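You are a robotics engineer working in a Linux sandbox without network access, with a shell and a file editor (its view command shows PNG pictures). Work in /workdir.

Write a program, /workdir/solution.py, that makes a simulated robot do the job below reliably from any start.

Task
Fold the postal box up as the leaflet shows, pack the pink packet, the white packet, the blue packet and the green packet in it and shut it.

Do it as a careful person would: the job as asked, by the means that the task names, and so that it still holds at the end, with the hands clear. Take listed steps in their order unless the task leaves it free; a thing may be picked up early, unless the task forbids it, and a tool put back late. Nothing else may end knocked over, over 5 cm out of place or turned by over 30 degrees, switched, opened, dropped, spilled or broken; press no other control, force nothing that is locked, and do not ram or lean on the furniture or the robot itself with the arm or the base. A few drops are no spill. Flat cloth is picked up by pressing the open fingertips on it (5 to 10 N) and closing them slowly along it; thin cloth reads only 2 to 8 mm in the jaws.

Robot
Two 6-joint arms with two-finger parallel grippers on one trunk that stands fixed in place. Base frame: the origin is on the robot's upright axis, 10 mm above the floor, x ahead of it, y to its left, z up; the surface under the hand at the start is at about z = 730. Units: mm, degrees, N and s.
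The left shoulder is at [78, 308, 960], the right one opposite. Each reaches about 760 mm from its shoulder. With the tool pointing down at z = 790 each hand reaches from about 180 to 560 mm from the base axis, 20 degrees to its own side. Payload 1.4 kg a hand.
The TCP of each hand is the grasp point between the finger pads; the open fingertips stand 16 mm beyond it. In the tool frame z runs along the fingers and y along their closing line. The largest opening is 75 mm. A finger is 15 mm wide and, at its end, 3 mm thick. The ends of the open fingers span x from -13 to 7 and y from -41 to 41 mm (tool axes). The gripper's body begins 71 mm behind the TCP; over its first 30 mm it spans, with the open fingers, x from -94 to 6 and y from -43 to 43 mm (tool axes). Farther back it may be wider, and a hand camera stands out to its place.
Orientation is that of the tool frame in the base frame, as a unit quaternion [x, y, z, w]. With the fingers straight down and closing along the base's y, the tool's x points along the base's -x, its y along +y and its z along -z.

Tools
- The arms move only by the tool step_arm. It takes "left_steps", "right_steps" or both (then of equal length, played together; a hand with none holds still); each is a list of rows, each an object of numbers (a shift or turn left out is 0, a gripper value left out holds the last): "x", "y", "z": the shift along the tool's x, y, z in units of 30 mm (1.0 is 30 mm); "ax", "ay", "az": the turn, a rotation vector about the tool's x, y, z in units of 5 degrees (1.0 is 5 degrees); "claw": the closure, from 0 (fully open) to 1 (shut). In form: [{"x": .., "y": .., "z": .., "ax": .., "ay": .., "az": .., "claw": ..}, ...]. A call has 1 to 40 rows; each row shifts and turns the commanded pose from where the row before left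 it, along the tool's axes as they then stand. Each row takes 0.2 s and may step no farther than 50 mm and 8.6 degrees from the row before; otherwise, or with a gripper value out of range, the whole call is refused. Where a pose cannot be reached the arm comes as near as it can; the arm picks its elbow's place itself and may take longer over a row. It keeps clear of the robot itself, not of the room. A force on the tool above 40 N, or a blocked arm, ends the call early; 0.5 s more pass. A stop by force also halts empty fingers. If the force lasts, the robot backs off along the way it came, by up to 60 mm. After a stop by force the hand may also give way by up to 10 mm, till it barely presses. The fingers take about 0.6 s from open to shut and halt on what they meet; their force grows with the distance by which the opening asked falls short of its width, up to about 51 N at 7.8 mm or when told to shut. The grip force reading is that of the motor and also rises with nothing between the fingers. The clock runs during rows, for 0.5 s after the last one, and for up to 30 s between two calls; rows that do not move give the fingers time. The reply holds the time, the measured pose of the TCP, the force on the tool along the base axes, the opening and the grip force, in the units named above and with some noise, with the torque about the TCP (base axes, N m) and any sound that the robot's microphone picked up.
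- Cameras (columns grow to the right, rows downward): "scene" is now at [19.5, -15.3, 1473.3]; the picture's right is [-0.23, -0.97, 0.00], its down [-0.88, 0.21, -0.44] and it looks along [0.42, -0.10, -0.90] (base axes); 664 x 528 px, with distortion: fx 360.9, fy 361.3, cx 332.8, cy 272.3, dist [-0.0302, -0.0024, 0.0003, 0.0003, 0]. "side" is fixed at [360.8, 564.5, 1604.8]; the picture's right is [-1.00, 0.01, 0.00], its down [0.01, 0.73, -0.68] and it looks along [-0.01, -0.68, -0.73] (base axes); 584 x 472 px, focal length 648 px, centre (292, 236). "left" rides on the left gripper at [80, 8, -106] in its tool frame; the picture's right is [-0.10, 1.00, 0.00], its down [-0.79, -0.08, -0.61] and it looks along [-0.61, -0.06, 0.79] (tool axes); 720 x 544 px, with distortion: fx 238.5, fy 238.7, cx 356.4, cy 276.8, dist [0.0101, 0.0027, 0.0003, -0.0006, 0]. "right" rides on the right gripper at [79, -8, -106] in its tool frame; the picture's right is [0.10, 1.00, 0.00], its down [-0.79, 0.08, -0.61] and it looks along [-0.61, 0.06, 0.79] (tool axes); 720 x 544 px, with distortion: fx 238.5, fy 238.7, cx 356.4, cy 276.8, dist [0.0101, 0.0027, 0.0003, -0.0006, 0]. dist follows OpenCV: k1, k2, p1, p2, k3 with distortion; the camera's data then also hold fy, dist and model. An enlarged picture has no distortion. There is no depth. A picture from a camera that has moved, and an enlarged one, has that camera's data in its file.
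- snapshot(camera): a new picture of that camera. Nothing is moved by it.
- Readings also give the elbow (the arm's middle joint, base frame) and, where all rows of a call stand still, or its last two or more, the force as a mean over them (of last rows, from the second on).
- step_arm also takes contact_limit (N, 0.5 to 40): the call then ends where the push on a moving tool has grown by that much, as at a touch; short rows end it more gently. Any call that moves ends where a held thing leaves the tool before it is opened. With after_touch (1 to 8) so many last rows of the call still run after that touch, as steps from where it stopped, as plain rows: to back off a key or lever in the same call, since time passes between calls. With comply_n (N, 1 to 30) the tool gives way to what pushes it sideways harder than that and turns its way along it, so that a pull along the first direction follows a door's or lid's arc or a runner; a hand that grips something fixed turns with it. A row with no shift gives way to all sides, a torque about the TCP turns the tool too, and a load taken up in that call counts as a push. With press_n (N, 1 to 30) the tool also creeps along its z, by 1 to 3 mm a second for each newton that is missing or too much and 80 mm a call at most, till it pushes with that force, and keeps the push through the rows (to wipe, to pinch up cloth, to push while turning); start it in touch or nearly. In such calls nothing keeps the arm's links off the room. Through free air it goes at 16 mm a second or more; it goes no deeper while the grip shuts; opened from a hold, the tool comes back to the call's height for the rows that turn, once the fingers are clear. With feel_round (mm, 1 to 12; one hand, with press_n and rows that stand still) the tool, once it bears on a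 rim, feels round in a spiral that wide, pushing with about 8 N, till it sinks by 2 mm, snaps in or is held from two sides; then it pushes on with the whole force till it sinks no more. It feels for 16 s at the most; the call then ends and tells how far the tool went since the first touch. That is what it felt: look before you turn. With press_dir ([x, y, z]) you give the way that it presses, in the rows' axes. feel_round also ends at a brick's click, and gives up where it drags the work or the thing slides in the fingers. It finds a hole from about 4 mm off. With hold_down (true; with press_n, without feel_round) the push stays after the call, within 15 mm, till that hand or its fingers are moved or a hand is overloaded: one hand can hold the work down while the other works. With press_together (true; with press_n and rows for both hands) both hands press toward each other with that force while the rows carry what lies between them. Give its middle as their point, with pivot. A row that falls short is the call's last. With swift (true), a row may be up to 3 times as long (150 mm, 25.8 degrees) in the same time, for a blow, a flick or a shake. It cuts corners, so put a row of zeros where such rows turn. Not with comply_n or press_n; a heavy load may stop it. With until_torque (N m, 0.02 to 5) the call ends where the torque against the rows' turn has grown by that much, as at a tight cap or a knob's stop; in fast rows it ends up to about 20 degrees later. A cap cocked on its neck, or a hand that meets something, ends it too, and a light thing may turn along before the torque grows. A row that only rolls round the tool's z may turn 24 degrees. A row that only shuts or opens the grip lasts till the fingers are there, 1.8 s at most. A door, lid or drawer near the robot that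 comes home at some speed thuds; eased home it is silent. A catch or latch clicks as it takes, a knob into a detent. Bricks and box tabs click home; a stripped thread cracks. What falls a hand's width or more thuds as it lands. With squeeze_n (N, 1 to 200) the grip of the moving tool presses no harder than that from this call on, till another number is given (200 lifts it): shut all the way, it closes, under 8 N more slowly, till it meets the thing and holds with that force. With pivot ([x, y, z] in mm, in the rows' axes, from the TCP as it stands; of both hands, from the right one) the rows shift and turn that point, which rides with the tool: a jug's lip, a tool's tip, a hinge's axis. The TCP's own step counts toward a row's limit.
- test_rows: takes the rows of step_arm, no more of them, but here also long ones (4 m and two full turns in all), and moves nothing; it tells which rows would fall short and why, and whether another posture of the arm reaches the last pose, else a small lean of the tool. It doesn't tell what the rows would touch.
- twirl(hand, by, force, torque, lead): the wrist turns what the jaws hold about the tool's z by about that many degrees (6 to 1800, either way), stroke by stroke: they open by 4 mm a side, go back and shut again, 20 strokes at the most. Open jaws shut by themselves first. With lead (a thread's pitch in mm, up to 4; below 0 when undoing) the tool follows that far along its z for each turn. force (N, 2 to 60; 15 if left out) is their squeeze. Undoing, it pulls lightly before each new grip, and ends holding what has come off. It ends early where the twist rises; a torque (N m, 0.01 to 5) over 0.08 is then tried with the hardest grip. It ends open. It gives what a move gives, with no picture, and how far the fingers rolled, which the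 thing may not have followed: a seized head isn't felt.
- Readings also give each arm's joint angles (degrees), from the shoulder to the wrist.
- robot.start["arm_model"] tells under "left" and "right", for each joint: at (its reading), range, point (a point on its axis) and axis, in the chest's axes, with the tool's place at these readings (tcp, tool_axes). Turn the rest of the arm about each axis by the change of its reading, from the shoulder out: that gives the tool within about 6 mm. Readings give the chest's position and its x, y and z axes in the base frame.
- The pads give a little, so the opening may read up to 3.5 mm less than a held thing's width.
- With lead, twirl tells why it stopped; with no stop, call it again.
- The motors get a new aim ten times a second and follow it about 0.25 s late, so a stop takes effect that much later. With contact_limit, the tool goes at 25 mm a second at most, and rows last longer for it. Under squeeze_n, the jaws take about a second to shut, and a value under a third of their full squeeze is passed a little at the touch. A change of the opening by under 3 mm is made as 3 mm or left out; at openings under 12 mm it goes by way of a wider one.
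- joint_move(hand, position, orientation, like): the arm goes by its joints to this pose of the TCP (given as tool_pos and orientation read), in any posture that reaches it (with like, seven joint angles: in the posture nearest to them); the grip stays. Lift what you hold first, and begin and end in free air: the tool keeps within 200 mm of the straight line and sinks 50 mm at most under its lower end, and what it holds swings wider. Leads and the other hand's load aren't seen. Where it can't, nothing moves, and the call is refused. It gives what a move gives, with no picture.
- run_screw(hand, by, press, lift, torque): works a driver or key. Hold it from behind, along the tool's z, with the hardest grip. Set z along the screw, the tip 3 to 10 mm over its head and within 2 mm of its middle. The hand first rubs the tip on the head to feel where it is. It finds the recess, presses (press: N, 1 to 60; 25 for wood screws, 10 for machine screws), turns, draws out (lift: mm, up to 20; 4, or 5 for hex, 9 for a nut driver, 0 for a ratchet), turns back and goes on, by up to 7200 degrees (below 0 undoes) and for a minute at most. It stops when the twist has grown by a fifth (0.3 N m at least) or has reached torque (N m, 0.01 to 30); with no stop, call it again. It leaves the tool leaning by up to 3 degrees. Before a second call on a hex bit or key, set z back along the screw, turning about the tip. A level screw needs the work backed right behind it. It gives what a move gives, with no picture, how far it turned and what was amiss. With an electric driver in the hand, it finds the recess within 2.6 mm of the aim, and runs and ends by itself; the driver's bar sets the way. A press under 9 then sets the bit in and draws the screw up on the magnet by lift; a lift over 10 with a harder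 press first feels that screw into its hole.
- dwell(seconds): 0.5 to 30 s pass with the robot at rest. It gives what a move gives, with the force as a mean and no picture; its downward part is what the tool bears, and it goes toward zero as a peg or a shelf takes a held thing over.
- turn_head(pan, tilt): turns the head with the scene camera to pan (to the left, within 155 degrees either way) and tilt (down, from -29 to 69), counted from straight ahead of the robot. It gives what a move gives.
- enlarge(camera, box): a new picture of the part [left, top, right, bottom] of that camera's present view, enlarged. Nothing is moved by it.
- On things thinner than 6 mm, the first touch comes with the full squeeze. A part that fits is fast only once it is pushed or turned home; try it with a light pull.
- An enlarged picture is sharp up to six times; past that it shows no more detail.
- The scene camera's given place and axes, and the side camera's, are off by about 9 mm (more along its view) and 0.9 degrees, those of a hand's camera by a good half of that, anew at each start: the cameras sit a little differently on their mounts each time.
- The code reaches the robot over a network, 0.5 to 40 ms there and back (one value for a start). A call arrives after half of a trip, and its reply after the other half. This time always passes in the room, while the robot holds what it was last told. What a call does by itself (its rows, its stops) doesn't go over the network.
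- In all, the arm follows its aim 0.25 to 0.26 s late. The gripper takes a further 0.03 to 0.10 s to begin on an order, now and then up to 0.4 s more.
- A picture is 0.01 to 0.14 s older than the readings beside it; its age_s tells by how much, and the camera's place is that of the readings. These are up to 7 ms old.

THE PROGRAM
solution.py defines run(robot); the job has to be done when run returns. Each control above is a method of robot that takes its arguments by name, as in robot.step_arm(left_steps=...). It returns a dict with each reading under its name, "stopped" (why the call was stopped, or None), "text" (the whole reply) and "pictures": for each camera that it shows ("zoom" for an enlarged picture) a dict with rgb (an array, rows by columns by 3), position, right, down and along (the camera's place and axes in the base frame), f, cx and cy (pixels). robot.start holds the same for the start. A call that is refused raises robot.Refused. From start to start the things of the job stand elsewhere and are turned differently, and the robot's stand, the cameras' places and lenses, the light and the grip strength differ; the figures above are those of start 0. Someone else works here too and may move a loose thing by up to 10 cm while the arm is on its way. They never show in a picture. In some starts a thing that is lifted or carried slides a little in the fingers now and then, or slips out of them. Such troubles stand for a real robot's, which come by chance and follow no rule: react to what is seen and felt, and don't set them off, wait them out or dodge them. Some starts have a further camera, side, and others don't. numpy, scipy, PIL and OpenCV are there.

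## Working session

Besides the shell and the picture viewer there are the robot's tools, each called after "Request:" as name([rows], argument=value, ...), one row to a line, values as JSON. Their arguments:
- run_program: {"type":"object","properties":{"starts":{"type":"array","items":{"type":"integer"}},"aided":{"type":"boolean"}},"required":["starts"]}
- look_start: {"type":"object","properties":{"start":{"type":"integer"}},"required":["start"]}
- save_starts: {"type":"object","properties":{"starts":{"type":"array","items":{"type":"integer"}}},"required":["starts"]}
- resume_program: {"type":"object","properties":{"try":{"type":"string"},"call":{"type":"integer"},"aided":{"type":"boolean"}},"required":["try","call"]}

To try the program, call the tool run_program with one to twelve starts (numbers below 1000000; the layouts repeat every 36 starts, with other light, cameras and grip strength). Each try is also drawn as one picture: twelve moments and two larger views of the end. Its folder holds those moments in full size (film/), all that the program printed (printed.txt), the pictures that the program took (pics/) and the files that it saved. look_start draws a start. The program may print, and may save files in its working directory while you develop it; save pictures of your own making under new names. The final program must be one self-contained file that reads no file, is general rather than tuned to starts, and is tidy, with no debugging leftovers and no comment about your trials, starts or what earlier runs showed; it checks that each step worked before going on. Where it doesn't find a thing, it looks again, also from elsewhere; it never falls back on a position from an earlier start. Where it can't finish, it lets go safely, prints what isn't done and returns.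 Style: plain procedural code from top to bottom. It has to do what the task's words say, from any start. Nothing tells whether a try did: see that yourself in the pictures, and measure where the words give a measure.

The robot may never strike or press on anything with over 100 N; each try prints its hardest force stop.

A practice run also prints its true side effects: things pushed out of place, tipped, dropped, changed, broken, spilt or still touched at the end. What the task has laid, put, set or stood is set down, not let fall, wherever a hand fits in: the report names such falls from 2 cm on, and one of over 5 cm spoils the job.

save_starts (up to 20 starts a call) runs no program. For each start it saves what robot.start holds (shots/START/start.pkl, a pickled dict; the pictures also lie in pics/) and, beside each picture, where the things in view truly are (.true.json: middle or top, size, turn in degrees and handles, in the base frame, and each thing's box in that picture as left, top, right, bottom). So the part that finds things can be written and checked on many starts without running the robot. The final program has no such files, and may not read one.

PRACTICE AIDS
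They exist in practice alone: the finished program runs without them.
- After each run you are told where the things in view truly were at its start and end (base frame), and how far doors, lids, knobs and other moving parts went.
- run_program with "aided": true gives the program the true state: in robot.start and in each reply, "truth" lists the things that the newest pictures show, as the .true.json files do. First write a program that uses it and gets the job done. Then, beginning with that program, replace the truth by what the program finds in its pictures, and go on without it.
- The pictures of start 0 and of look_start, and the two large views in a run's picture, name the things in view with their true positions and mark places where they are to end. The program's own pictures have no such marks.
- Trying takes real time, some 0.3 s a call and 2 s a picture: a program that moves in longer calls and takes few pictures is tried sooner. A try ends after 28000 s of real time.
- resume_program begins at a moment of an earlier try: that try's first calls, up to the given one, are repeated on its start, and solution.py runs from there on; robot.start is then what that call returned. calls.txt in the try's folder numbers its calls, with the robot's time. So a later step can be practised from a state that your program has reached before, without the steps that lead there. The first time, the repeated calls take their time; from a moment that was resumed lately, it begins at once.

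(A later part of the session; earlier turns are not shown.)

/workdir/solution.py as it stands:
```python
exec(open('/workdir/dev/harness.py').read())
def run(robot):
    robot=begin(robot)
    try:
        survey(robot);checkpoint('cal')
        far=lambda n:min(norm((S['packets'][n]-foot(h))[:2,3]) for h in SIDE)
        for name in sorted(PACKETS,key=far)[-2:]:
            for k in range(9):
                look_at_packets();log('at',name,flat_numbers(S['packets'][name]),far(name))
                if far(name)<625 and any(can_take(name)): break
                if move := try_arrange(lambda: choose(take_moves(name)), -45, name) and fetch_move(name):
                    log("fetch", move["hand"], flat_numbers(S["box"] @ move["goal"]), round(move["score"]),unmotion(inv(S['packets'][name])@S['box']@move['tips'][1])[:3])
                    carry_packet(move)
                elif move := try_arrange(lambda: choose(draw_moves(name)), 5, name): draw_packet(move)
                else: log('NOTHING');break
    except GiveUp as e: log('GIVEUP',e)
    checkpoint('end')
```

```bash
cd /workdir && cat dev/harness.py dev/whole.py dev/build.py dev/ed.py dev/s dev/dryall
```

```text
# dev harness: loads src/*.py into one namespace, logs calls, checkpoints state
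import glob,pickle,os,sys,time,copy
import numpy as np
np.set_printoptions(precision=1,suppress=True,linewidth=200)
for _f in sorted(glob.glob('/workdir/src/[a-z]_*.py')): exec(compile(open(_f).read(),_f,'exec'))
_out=[None]
def log(*a):
    a=[round(float(x),1) if isinstance(x,(float,np.floating)) else x for x in a]
    if _out[0]: print(f"[{S['robot'].n}]",*a,file=_out[0],flush=True)
    else: print(*a)
class Log:
    def __init__(s,robot,n=0):
        s.r=robot;s.start=robot.start;s.Refused=robot.Refused;s.n=n;s.truth=robot.start.get('truth');s.folds={};s.box=None
        s.f=open('log.pkl','wb');pickle.dump((n,'start',{},robot.start),s.f)
    def __getattr__(s,n):
        def f(**k):
            s.n+=1
            r=getattr(s.r,n)(**k);pickle.dump((s.n,n,k,r),s.f);s.f.flush();s.truth=r.get('truth')
            s.folds.update(truefolds(s.truth or []));s.box=truebox(s.truth or []) or s.box
            for l in r['text'].split('\n'):
                if 'sound' in l or 'click' in l or 'heard' in l or 'short' in l: log('TEXT',l)
            return r
        return f
def readlog(p):
    out=[]
    with open(rundir(p)+'/log.pkl','rb') as f:
        while True:
            try: out.append(pickle.load(f))
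            except EOFError: return out
def rundir(p):
    r,s=p if isinstance(p,tuple) else (p,'*')
    return glob.glob(f'/workdir/runs/{int(r):03d}_start{s}')[0]
def checkpoint(name):
    pickle.dump((S['robot'].n,{k:v for k,v in S.items() if k!='robot'}),open(f'ck_{name}.pkl','wb'));log('CHECKPOINT',name)
def load(run,name):
    n,st=pickle.load(open(f'{rundir(run)}/ck_{name}.pkl','rb'));S.update(st);S['trace']=0;S.setdefault('unsure',set());S.setdefault('locked',LOCKED if st['folds']['front']>82 else {});S['shunned']=[];S['doubts']=0;'spots' in st or 'clear' not in st or mkspots();S.setdefault('seen',dict(S['folds']));S.setdefault('pictures',pickle.load(open('/workdir/shots/25/start.pkl','rb'))['pictures']);return n
def begin(robot,run=None,name=None):
    _out[0]=open('o.txt','w')
    n=load(run,name) if run else 0
    S['robot']=Log(robot,n)
    return S['robot']
NAMES={'front wall':'front','wall top':'top','inner wall':'inner','back wall':'back','lid flap':'flap','left lid wing':'left wing','right lid wing':'right wing'}
def truefolds(things):
    return {NAMES.get(t['name'][11:],t['name'][11:]):t['now'] for t in things if 'now' in t and t['name'].startswith('postal box')}
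def truebox(things):
    t=[t for t in things if t['name']=='postal box']
    return (t[0]['centre'],t[0]['yaw']-90,t[0]['tilt']) if t else None
def zoom(at,half=110):
    pic=S['scene_picture'];x,y=to_pixels(pic,carry(inv(S['scene']),at)).astype(int).tolist()
    return S['robot'].enlarge(camera='scene',box=[x-half,y-int(half*.79),x+half,y+int(half*.79)])
def tell(msg='',cam=None):
    r=S['robot'].snapshot(camera=cam) if cam else zoom(carry(S['box'],[-30,0,40]),130)
    log(msg,truebox(r['truth']),sf(truefolds(r['truth'])))
    return r
DOWN=turn(1,180)
def ori(heading,lean,side=0,roll=0):
    # box frame; fingers lean toward heading by lean; roll 0: camera side faces heading
    return turn(2,heading)@turn(1,-lean)@turn(0,side)@turn(0,180)@turn(2,roll)
def at(p,R): return S['box']@shift(np.array(p,float))@R
def here(h): return (inv(S['box'])@tip_pose(h))[:3,3]
def jm(h,q):
    if np.shape(q)==(4,4): q=tip_joints(h,q)
    assert joint_room(q)>-8,q
    a=S['want'][h];n=int(np.abs(q-a).max()/6)+1
    follow(h,np.linspace(a,q,n+1)[1:])
def st(h,m=''): log(m,h,'tip',here(h),'want',(inv(S['box'])@tip_pose(h,S['want'][h]))[:3,3],'dq',S['q'][h]-S['want'][h],'F',S['box'][:3,:3].T@S['reply'][h+'_ft_force'],S['width'][h],S['reply'][h+'_finger_force'])
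PARK=np.array([-45,10,80,80,90,0.])
def bf(*f): return S['box'][:3,:3]@f
def sync(r):
    c,yaw,_=truebox(r['truth']);S['box']=flat_pose(c[0],c[1],yaw)
def truth_state(things):
    S.setdefault('folds',{n:0. for n in CREASES});S.setdefault('packets',{});S.setdefault('obstacles',[])
    S['folds'].update(truefolds(things))
    if truebox(things): c,yaw,_=truebox(things);S['box']=flat_pose(c[0],c[1],yaw)
    for t in things:
        if t['name']=='packet':
            n=min(PACKETS,key=lambda n:norm(np.sort(PACKETS[n])-np.sort(t['size'])));S['packets'][n]=flat_pose(*t['centre'][:2],t['yaw'])
def true_leaflet(t):
    F=flat_pose(*t['centre'][:2],t['yaw'])
    if F[:2,1]@F[:2,3]<0: F=F@turn(2,180)
    return [(F@shift(0,-96,0)@turn(0,60)@shift(0,152,-60),(210,152,60))]
def see(msg=''):
    r=tell(msg);truth_state(r['truth'])
def sidez(half=120,at=(0,0,40)):
    x,y=to_pixels(S['side_picture'],carry(inv(S['side'])@S['box'],at)).astype(int).tolist()
    return S['robot'].enlarge(camera='side',box=[max(x-half,0),max(0,y-int(half*.8)),min(x+half,583),min(471,y+int(half*.8))])
def felt(h):
    q=S['q'][h];J=np.array([force_lead(h,q[None],f)[0] for f in np.eye(3)]).T
    w=1/np.array([.3,.8,.7,.5,.5,.5])
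    return S['box'][:3,:3].T@np.linalg.lstsq(J*w[:,None],(aimed_joints(h)-q)*w,rcond=None)[0]
def trace(move,i):
    if S.get('trace'):
        h=move['hand'];t=S['robot'].truth or [];f=truefolds(t);b=truebox(t)
        R=lambda v:' '.join(f'{x:.0f}' for x in v)
        log(i,' '.join(f"{short(k)} {v[i]:.0f}/{f.get(k,np.nan):.0f}" for k,v in move['folds'].items()),' '.join(f'{short(k)} {f.get(k,np.nan):.0f}' for k in S.get('watch',())),'| err',R(here(h)-move['tips'][i][:3,3]),'| F',R(felt(h)),'w',R([S['width'][h],S['reply'][h+'_finger_force']]),'| box',R(flat_numbers(inv(S['box'])@S['T']@flat_pose(*b[0][:2],b[1]))) if b else '',b and b[2])
def short(k): return ''.join(w[0] for w in k.split()).upper() if ' ' in k else k
def sf(f): return ' '.join(f'{short(k)} {f[k]:.0f}' for k in CREASES if abs(f.get(k,0))>.6)
def seeall(msg=''):
    for p,h in (((100,0,30),70),((-100,0,30),70),((-115,0,10),25),((-250,0,30),70)):
        try: truth_state(sidez(h,p)['truth'])
        except Exception as e: pass
    log(msg,flat_numbers(S['box']),sf(S['folds']))
def spantrace(move,roll,width):
    if S.get('trace'):
        h=move['hand'];t=S['robot'].truth or [];f=truefolds(t);b=truebox(t)
        R=lambda v:' '.join(f'{x:.0f}' for x in v)
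        T=inv(S['box']@move['bearing'])@tip_pose(h)@inv(move['lie'])@shift(0,-S['width'][h]/2,0)
        log(' '.join(f"{short(k)} {f.get(k,np.nan):.0f}" for k in list(move['folds'])+list(S.get('watch',()))),'| roll',R([roll,unmotion(T)[3]]),'at',R(T[:3,3]),'| F',R(move['bearing'][:3,:3].T@felt(h)),'w',R([width,S['width'][h],S['reply'][h+'_finger_force']]),'| box',R(flat_numbers(inv(S['box'])@S['T']@flat_pose(*b[0][:2],b[1]))) if b else '')
def why(moves,holds=None):
    from collections import Counter
    for h in SIDE:
        ms=within_reach(h,moves,240);ok=with_room(ms);c=Counter()
        for m in ms[:60]:
            balls=robot_balls(h,m['path'],m['widths']);near=balls[...,4:,:];out=[]
            g={k:block_gaps(near,*b) for k,b in work_blocks(S['box']@m.get('boxes',EYE),m.get('folds')).items()};g['table']=near[...,2]-near[...,3]
            for k,x in g.items():
                out.append((1.5*x[:,:BODY-4].min()-3,k+' body'))
                if k not in m['touch']: out.append((3*x[:,BODY-4:].min()-3,k+' finger'))
            for k,b in zip(('plate','mast','leaflet'),trunk_blocks()+S['obstacles']): out.append((block_gaps(near,*b).min()-8,k))
            if min(out)[0]<12: c[min(out)[1]]+=1
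        log('why',h,'reach',len(ms),'top',ms and round(ms[0]['score']),'room',len(ok),'best',ok and round(max(m['score']+m['spare'] for m in ok)),dict(c),'holds',holds and len(with_room(within_reach(OTHER[h],holds,300))))
def dry(s,name='end'): S.update(pickle.load(open(f'/tmp/dry/{s}/ck_{name}.pkl','rb'))[1])
def seeback():
    # back fold from the lid's true middle
    for p in ((-230,0,50),(-130,0,130)):
        t=sidez(40,p)['truth'];truth_state(t)
        for x in t:
            if x['name']=='postal box lid':
                c=carry(inv(S['box']),np.array(x['centre'])-(0,0,S['table_z']));a=np.arange(-5,110,.5)
                P=(crease_frame('lid',{'back':a})@(0,86.5,0,1))[:,:3];S['folds']['back']=a[norm(P-c,axis=1).argmin()];log('back',S['folds']['back'],'lid',S['folds']['lid']);return
def history(run,*names):
    last=None
    for n,c,k,r in readlog(run):
        f=truefolds(r.get('truth') or []);v=tuple(round(f[x]) if x in f else None for x in names)
        if v!=last and any(x is not None for x in v): print(n,c[:4],''.join(x[0] for x in k if x.endswith('_steps')),*['-' if x is None else x for x in v],end=' | ');last=v
    print()
def rejoin(robot,run,name,call):
    # resume at a moment without a checkpoint
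    robot=begin(robot,run,name);robot.n=call
    if robot.start['truth']:
        take_readings(robot.start);S['want']=dict(S['q']);S['aim']={h:read_tcp(robot.start,h) for h in SIDE};S['unsure']=set(SIDE)
    seeall();park(*SIDE);return robot
def towto(*p):
    tow(choose(tow_moves(['front','left side','right side'],between(EYE,inv(S['box'])@flat_pose(*p),40,10))));park(*SIDE);see()

def gather(names):
    box=S['robot'].box
    return dict(S['robot'].folds),box and S.get('T',EYE)@flat_pose(*box[0][:2],box[1])
def true_look(picture,moved,more):
    if S['robot'].start.get('truth') is None: S['tl']=({},None,moved);return
    got,box=gather(moved);S['tl']=(got,box,moved)
    with open('looks.pkl','ab') as f: pickle.dump(dict(n=S['robot'].n,picture=picture,more=more,moved=moved,scene=S['scene'],box=S['box'],folds=dict(S['folds']),packets=dict(S['packets']),true=got,truebox=box),f)
    if S.get('cheat',0): S['folds'].update({k:v for k,v in got.items() if k in moved or abs(v-S['folds'][k])>3})
def after_look(agreement,share):
    got,box,moved=S.pop('tl')
    pickle.dump((S['robot'].n,{k:v for k,v in S.items() if k!='robot'}),open(f'ck_{S["robot"].n}.pkl','wb'))
    log('look',flat_numbers(S['box']).round(),'err',box is not None and flat_numbers(inv(box)@S['box']),f'{agreement:.2f} {share:.2f}',' '.join(f"{short(k)} {S['folds'][k]:.0f}/{got.get(k,np.nan):.0f}" for k in CREASES if k in moved or abs(got.get(k,np.nan)-S['folds'][k])>4))

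def job(robot,run=None,name=None,first=0,last=99):
    # steps: 0 sides, 1-4 ears, 5 front, 6 parts, 7 back, 8-11 pack, 12 lid
    robot=begin(robot,run,name);t=time.time()
    try:
        if not run: survey(robot);checkpoint('cal')
        for i,(w,f) in enumerate(list_steps()):
            if first<=i<=last: S['shunned']=[];f();checkpoint(f's{i}');log('DONE',i,w,round(time.time()-t))
    except (GiveUp,robot.Refused) as e: log('GIVEUP',e);checkpoint('end')
def rep(m,h):
    if S.get('trace'): log(m,S['width'][h],'z',here(h)[2],'tilt',round(np.degrees(np.arcsin(-(inv(S['box'])@tip_pose(h))[0,2]))),'F',felt(h).round(),*[S['robot'].folds.get(k) for k in ('front','top','inner')],S['clicks'],S['robot'].box[2])
def mkspots():
    q=S['q'];S['q']=dict.fromkeys(SIDE,PARKED);spots = MAP[(S["table"] > 50) & (S["clear"] > 49) & (MAP[..., 0] > 230)]
    S["spots"] = spots[sight_gaps(S.get("scene",shift(20,-15,740)), spots, BODY) > 12];S['q']=q;return spots
exec(open('/workdir/dev/harness.py').read())
def run(robot): job(robot)
# builds the self-contained program: python3 dev/build.py [out]
import glob,re,sys
t='\n\n'.join(open(f).read() for f in sorted(glob.glob('/workdir/src/[a-z]_*.py')))
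out=[l for l in t.split('\n') if not re.match(r'\s*(if .*: )?(log|rep|trace|spantrace|true_look|after_look|checkpoint)\(',l) and 'gather(' not in l]
t=re.sub(r'S\.get\("tries", (\d+)\)',r'\1','\n'.join(out))
t=t.replace('''    ok = np.isfinite(path).all() and follow(''','''    return np.isfinite(path).all() and follow(''').replace('\n    return ok\n','\n')
compile(t,'s','exec');open(sys.argv[1] if len(sys.argv)>1 else '/workdir/solution.py','w').write(t)
print(len(t.split('\n')),'lines',[w for w in ('truth','log(','here(','trace(') if re.search(r'(?<![\w.])'+re.escape(w),t)])
# tiny edit helper: from ed import *; rep('h', old, new)
import glob
def path(k): return glob.glob(f'/workdir/src/{k}_*.py')[0] if len(k)==1 else k
def rep(k,a,b):
    p=path(k);s=open(p).read();assert s.count(a)==1,(s.count(a),a);open(p,'w').write(s.replace(a,b))
def put(k,name,text):
    "replace top-level def name (or append)"
    import re
    p=path(k);s=open(p).read();m=re.search(r'^def '+name+r'\(.*?(?=^\S|\Z)',s,re.S|re.M) if name else None
    text=text.strip('\n')
    if m: s=s[:m.start()]+(text+'\n\n\n' if text else '')+s[m.end():]
    else: assert not name,name;s=s.rstrip('\n')+'\n\n\n'+text
    open(p,'w').write(s.rstrip('\n')+'\n')
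#!/usr/bin/env python3
# compact view of a run's o.txt: dev/s run start [from_call]
import sys,glob,re
for d in sorted(glob.glob(f'/workdir/runs/{int(sys.argv[1]):03d}_start{sys.argv[2] if len(sys.argv)>2 else "*"}')):
    out=[];a=int(sys.argv[3]) if len(sys.argv)>3 else 0;b=int(sys.argv[4]) if len(sys.argv)>4 else 1e9
    for l in open(d+'/o.txt'):
        m=re.match(r'\[(\d+)\] (\S+) ?(.*)',l)
        if not m or not a<=int(m[1])<=b: continue
        n,k,r=m.groups();r=re.sub(r'(\d)\.\d*',r'\1',r.replace('array','')) if k not in('look','pinch','down') else r;r=re.sub(r'[ ,]+',' ',re.sub(r"[()']",'',r)).replace('[ ','[').replace(' ]',']')
        if k in('land','CHECKPOINT','pinch') or (k=='settle' and r[:7] in('False 0','False 1')) or 'left the tool' in r or (k=='TEXT' and 'reach' in r): continue
        if k=='look':
            e=re.search(r'err (\[.*?\]|False) (\S+) (\S+) ?(.*)',r);v=[abs(float(x)) for x in e[1].strip('[]').split()] if e[1]!='False' else [0]
            f=re.sub(r'(-?\d+)/(-?\d+)',lambda m:m[1] if abs(int(m[1])-int(m[2]))<4 else m[0],e[4])
            f=re.sub(r' ?(top|inner|[LR]FE) -?\d+/-?\d+','',f) if not f.startswith(('front','LFE','RFE')) and len(f.split())>2 else f
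            out.append(f+(f' ERR{e[1]}@{n}' if max(v)>2.5 else '')+(f' low{e[2]},{e[3]}' if float(e[2])<.5 or float(e[3])<.25 else '')+';')
        elif k in('lift','nip','push','lead','roll','shut'): out.append(k+r[0].upper()+r.split()[1])
        elif k=='DONE': out.append(f'<{r.split()[0]}@{n} {r.split()[-1]}s>\n' if r.split()[0] in('0','4','5','6','7','11','12') else '')
        elif k=='tow': out.append('tow'+(' NONE' if 'None' in r else '')+(' '+r[r.rindex('['):] if not r.endswith('[]') else ''))
        elif k=='place': out.append('place'+' '.join(r.split()[:4]))
        else: out.append(f'{k}@{n} '*(k in('STOPPED','GIVEUP'))+(k+' ')*(k not in('STOPPED','GIVEUP','TEXT'))+r[:90])
    print(d[14:],' '.join(out))
#!/bin/bash
cd /workdir; export OMP_NUM_THREADS=1 OPENBLAS_NUM_THREADS=1
echo "$@" | xargs -n1 -P2 timeout 500 python3 dev/dry.py L 2>&1 | sort -n | tail -40
```

```bash
cd /workdir && cat src/f_start.py
```

```text
# ---------------------------------------------------------------- getting to know the place

def wake(robot):
    """Take the first readings and swing both arms up and out of the scene camera's view."""
    start = robot.start
    S.clear()
    S.update(robot=robot, pictures=start["pictures"], q={}, width={}, unsure=set(), shunned=[], doubts=0,
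             folds=dict.fromkeys(CREASES, 0.0), seen={}, locked={}, packets={}, obstacles=[],
             table_z=735.0, cal=dict.fromkeys(SIDE, CAL_MEAN), aim={hand: read_tcp(start, hand) for hand in SIDE})
    S["mount"] = {hand: inv(S["aim"][hand]) @ stated_pose(start["pictures"][hand]) for hand in SIDE}
    take_readings(start)
    S["want"] = dict(S["q"])
    for hand in SIDE:
        raised = np.r_[S["q"][hand][0], PARKED[1:]]
        follow(hand, np.vstack([joint_line(S["q"][hand], raised, 4)[1:], joint_line(raised, PARKED, 4)[1:]]))
    robot.turn_head(pan=0, tilt=62)


# The robot's shoulder plate hides the table from the scene camera up to about this x.
HIDDEN_UP_TO = 200


def scene_picture():
    return S["robot"].snapshot(camera="scene")["pictures"]["scene"]


def camera_pose(camera):
    return S["scene"] if camera == "scene" else hand_camera(camera, S["q"][camera])


def box_picture():
    """An enlarged picture of the part of the scene camera's view that holds the box."""
    whole = S["pictures"]["scene"]
    height, width = whole["rgb"].shape[:2]
    points = np.maximum(outline_at(S["box"])[0], (HIDDEN_UP_TO, -np.inf, 0))
    pixels = np.clip(to_pixels(whole, carry(inv(S["scene"]), points)), 0, (width, height))
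    half = np.array([width, height]) / 2 * np.clip(((np.ptp(pixels, axis=0) + 44) / (width, height)).max(), 0.2, 0.95)
    middle = np.clip((pixels.min(0) + pixels.max(0)) / 2, half + 1, (width - 2, height - 2) - half)
    return S["robot"].enlarge(camera="scene", box=np.r_[middle - half, middle + half].astype(int).tolist())["pictures"]["zoom"]


def find_blank():
    """Find the flat blank. It also tells how high over the table the scene camera is, and how it is tilted."""
    for pan in (0, -20, 20):
        S["robot"].turn_head(pan=pan, tilt=62)
        picture = scene_picture()
        stated = stated_pose(picture)
        S["scene"], S["box"] = shift(0, 0, -S["table_z"]) @ stated, EYE
        S["box"], agreement = search_box(picture, colour_maps(picture),
                                         grid(np.arange(200, 700, 40), np.arange(-480, 481, 40), np.arange(0, 360, 15)))
        log("blank", agreement * 100)
        if agreement > 0.35:
            view, _ = fit_view(box_picture(), inv(S["scene"]) @ S["box"], (24, 16, 10, 6, 4, 3))
            scene = turn(2, flat_numbers(stated @ view)[2]) @ inv(view)
            S["table_z"] = stated[2, 3] - scene[2, 3]
            scene[:2, 3] = stated[:2, 3]
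            S["scene"], S["box"] = scene, scene @ view
            return
    raise GiveUp("the flat box is not in sight")


def find_leaflet():
    """Where a parked arm may hide the leaflet, the arms swing aside for another look."""
    finds = []
    for swing in (PARKED[0], -100, 10):
        for hand in SIDE:
            follow(hand, joint_line(S["want"][hand], np.r_[swing, PARKED[1:]], 4)[1:])
        picture = scene_picture()
        finds.append(search_leaflet(picture, colour_maps(picture)))
        log("leaflet", flat_numbers(finds[-1][0]), finds[-1][1] * 100)
        if finds[-1][1] > 1.1:
            break
    park(*SIDE)
    leaflet = max(finds, key=lambda find: find[1])[0]
    S["obstacles"] = [(leaflet @ turn(0, 60) @ shift(0, 152, -60), (210, 152, 60))]
    return leaflet


def map_table(leaflet, picture):
    """Find the table's edge, and whatever else is in the way on the table."""
    maps = colour_maps(picture)
    cells, view = MAP.reshape(-1, 3), inv(S["scene"])
    thin = cv2.dilate(cv2.morphologyEx(maps["light"], cv2.MORPH_BLACKHAT, np.ones((7, 7))), np.ones((3, 3))) > 0.2
    green = ndimage.binary_opening(sample(maps["table"] * ~thin, to_pixels(picture, carry(view, MAP))) > 0.5)
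    # The line of sight to each cell, as a string of balls.
    sights = np.insert(cells + (S["scene"][:3, 3] - cells) * np.r_[0, 0.02, 0.1:0.8:0.05][:, None, None], 3, 18, -1)
    work = np.any([block_gaps(sights[:2], *block).min(0) < 0 for block in work_blocks().values()], 0).reshape(green.shape)
    hidden = np.any([ball_gaps(sights[2:], robot_balls(hand, S["q"][hand], 75)[:BODY + 8]).min(0) < 15 for hand in SIDE]
                    + [block_gaps(sights, *trunk_blocks()[0]).min(0) < 0], 0).reshape(green.shape)
    parts, _ = ndimage.label(green | work)
    free = (parts == np.bincount(parts[work]).argmax()) & green | (block_gaps(np.insert(MAP, 3, 40, -1), *work_blocks()["floor"]) < 0)
    table = cv2.fillConvexPoly(np.zeros(free.shape, np.uint8), cv2.convexHull(cv2.findNonZero(np.uint8(free))), 1) > 0
    S["table"] = 10 * (ndimage.distance_transform_edt(table) - ndimage.distance_transform_edt(~table))
    things = (S["table"] > 25) & ~(green | work | hidden)
    things |= (block_gaps(sights[0], leaflet @ shift(0, 97, 0), (192, 79, 1)) < 0).reshape(free.shape)
    S["clear"] = 10 * ndimage.distance_transform_edt(~things)


def view_poses(hand):
    """Joint angles from which a hand's camera sees the blank: as unlike each other as can be."""
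    rng = np.random.default_rng(0)
    middle = S["box"][:3, 3]
    toward = np.degrees(np.arctan2(*(middle - foot(hand)[:3, 3])[1::-1]))
    lean, roll, spin, x, y, far = rng.uniform((-45, -40, -100, -130, -150, 180), (25, 40, 100, 130, 150, 290), (1200, 6)).T
    lies = turn(2, toward) @ turn(1, lean) @ turn(0, roll) @ turn(2, spin) @ turn(1, 180)
    tips = shift(middle + np.c_[x, y, 0 * x]) @ lies @ shift(np.outer(far, (0.3, 0, -0.95)) - (80, 0, -122))
    qs = tip_joints(hand, tips[(lies[:, 2] @ (0.3, 0, -0.95, 0) > 0.6) & (tips[:, 2, 3] > 55)])
    qs = qs[(joint_room(qs) > 5) & (qs[:, 2] > 40)]
    qs = qs[spare_room(robot_balls(hand, qs, 0), work_blocks()) > 40]
    chosen = [PARKED]
    for _ in range(min(11, len(qs))):
        chosen.append(qs[cdist(qs, chosen, "seuclidean", V=qs.var(0) + 1).min(1).argmax()])
    return sorted(chosen[1:], key=lambda q: q[5])


def calibrate(hand):
    """Learn where an arm's fingertips truly are from how its camera sees the blank's rim."""
    sights = []
    set_jaws(hand, 0)
    for q in view_poses(hand):
        if find_way(hand, q) is None:
            continue
        travel(hand, q)
        take_readings(S["robot"].dwell(seconds=0.5))
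        picture = S["robot"].snapshot(camera=hand)["pictures"][hand]
        view, traced = fit_view(picture, inv(hand_camera(hand, S["q"][hand])) @ S["box"])
        before = S["cal"][hand]
        sights.append((S["q"][hand], picture, traced, pose_stack(S["box"], S["folds"])))
        if len(traced[0]) < 70 or (rms := fit_arm(hand, sights)) > 0.6:
            S["cal"][hand] = before
            sights.pop()
    park(hand)
    log("cal", hand, len(sights), locals().get("rms", 0) * 100)
    return len(sights) >= 6


# ---------------------------------------------------------------- keeping track of the work

def plausible(folds):
    """What hardly shows follows from the rest: the strip on top of the front wall takes its usual share of its
    two creases' sum, and the front wall only stands upright when it is locked over the ears."""
    folds = {name: min(angle, 93) if "ear" in name else angle for name, angle in {**folds, **S["locked"]}.items()}
    if folds["front"] > 78:
        return {**folds, **LOCKED, "front": folds["front"]}
    both = np.clip(folds["top"] + folds["inner"], 0, 125)
    top = np.interp(both, (0, 22, 62, 85, 180), (0, 2, 45, 52, 78))
    return {**folds, "top": top, "inner": both - top}


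def fit_box(picture, maps, moved):
    """Seek the moved creases' angles over their whole range, and refine the other folds and the box's place.
    Gives the likeness reached, the box's pose and the folds."""
    box = search_box(picture, maps, flat_numbers(S["box"]) + grid((-20, 0, 20), (-20, 0, 20), (-6, 0, 6)))[0]
    card, edges = maps["card"] - maps["table"] - maps["white"], edge_map(picture, maps)
    view, expected = inv(S["scene"]) @ box, S["folds"]
    best = {"x": 0.0, "y": 0.0, "yaw": 0.0, **expected}

    def misfit(values, names):
        state = plausible({**best, **dict(zip(names, values))})
        surprise = np.log1p(np.square([state[name] - angle for name, angle in expected.items()]) / 25).sum()
        return 3 * surprise - likeness(picture, card, edges, pose_stack(view @ flat_pose(state["x"], state["y"], state["yaw"]), state))

    def seek(bounds, crowd, rounds):
        start = [np.clip(best[name], low + 0.01, high - 0.01) for name, (low, high) in bounds.items()]
        found = differential_evolution(misfit, list(bounds.values()), (list(bounds),), "randtobest1bin", rounds, crowd, tol=0,
                                       mutation=(0.4, 0.9), recombination=0.9, seed=0, polish=False, x0=start)
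        best.update(zip(bounds, found.x))
        return found.x - start

    def near(**spreads):
        return {name: (best[name] - spread, best[name] + spread) for name, spread in spreads.items()}

    for far in (20, 8, 5):
        seek(near(x=far, y=far / 2, yaw=far / 6), 5, 13)
        if 3 < best["back"] < 70:
            seek(near(x=far / 2 + 5, y=3, yaw=2, back=far / 3 + 2, lid=3), 6, 22)
        for name, angle in expected.items():
            if angle > 3 and name not in (*moved, "top"):
                best[name] = min(angle + np.arange(-15, 16, 1.5), key=lambda value: misfit([value], [name]))
        if moved:
            seek({name: np.subtract((0, 115), best["top"]) if name == "inner" else (0, 96 if "ear" in name else 112) for name in moved}, 30, 2 + 3 * min(len(moved), 2) ** 2)
        if norm(seek(near(x=6, y=3, yaw=1, **dict.fromkeys(moved, 12)), 4, 10 + 8 * len(moved))[:2]) < 1.5:
            break
    return -misfit((), ()), box @ flat_pose(best["x"], best["y"], best["yaw"]), plausible({name: max(best[name], 0) for name in expected})


def look(*moved, others=()):
    """Park the arms, and measure where the box stands and how far the named creases are folded, starting from the
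    folds expected, those last seen and any others given. A box that is not where it was left is sought in the whole view."""
    park(*SIDE)
    guesses = [S["folds"]]
    for folds in ({**S["folds"], **some} for some in (*others, S["seen"])):
        if all(max(abs(folds[name] - guess[name]) for name in folds) > 15 for guess in guesses):
            guesses.append(folds)
    for far in (60, 120, 200):
        picture = box_picture()
        true_look(picture, moved, [])
        maps, fits = colour_maps(picture), []
        for S["folds"] in guesses:
            fits.append(fit_box(picture, maps, moved))
        _, box, S["folds"] = max(fits, key=lambda fit: fit[0])
        S["seen"] = dict(S["folds"])
        shift_box(box)
        in_sight = np.mean(outline_at(S["box"])[0, :, 0] > HIDDEN_UP_TO)
        agreement = search_box(picture, maps, flat_numbers(S["box"])[None])[1] / max(in_sight, 0.45)
        after_look(agreement, 1)
        if agreement > 0.7:
            return
        picture = scene_picture()
        around = grid(np.arange(-far, far + 1, 20), np.arange(-far, far + 1, 20), np.arange(-40, 41, 10))
        shift_box(search_box(picture, colour_maps(picture), flat_numbers(S["box"]) + around)[0])
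    if agreement < 0.35:
        raise GiveUp("the box is not to be made out")


def spot_packets(camera, names, least=0.5):
    """Note where a camera sees the named packets. Gives those that it misses. Of two that are seen in one place, the likelier counts."""
    picture = S["robot"].snapshot(camera=camera)["pictures"][camera]
    maps, missed = colour_maps(picture), list(names)
    finds = {name: search_packet(picture, camera_pose(camera), maps, name) for name in names}
    for name, (pose, agreement) in sorted(finds.items(), key=lambda find: -find[1][1]):
        if agreement > least and all(norm((pose - other)[:3, 3]) > 30 for key, other in S["packets"].items() if key not in missed):
            S["packets"][name] = pose
            missed.remove(name)
    if any(a < 0.6 for _, a in finds.values()): log("faint", camera, *[f"{n} {100 * a:.0f}" for n, (_, a) in finds.items() if a < 0.6])
    return missed


def look_at_packets():
    """A packet that is hidden from the scene camera, and was not laid in the box, is sought with the hands' cameras."""
    park(*SIDE)
    missed = [name for name in spot_packets("scene", PACKETS) if name not in S["packets"] or not is_packed(name)]
    for hand in SIDE:
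        for q in view_poses(hand)[::2] if missed else ():
            if missed and find_way(hand, q):
                travel(hand, q)
                missed = spot_packets("scene", spot_packets(hand, missed))
        park(hand)
    if lost := set(missed) - set(S["packets"]):
        raise GiveUp(f"the {min(lost)} packet is not in sight")
```

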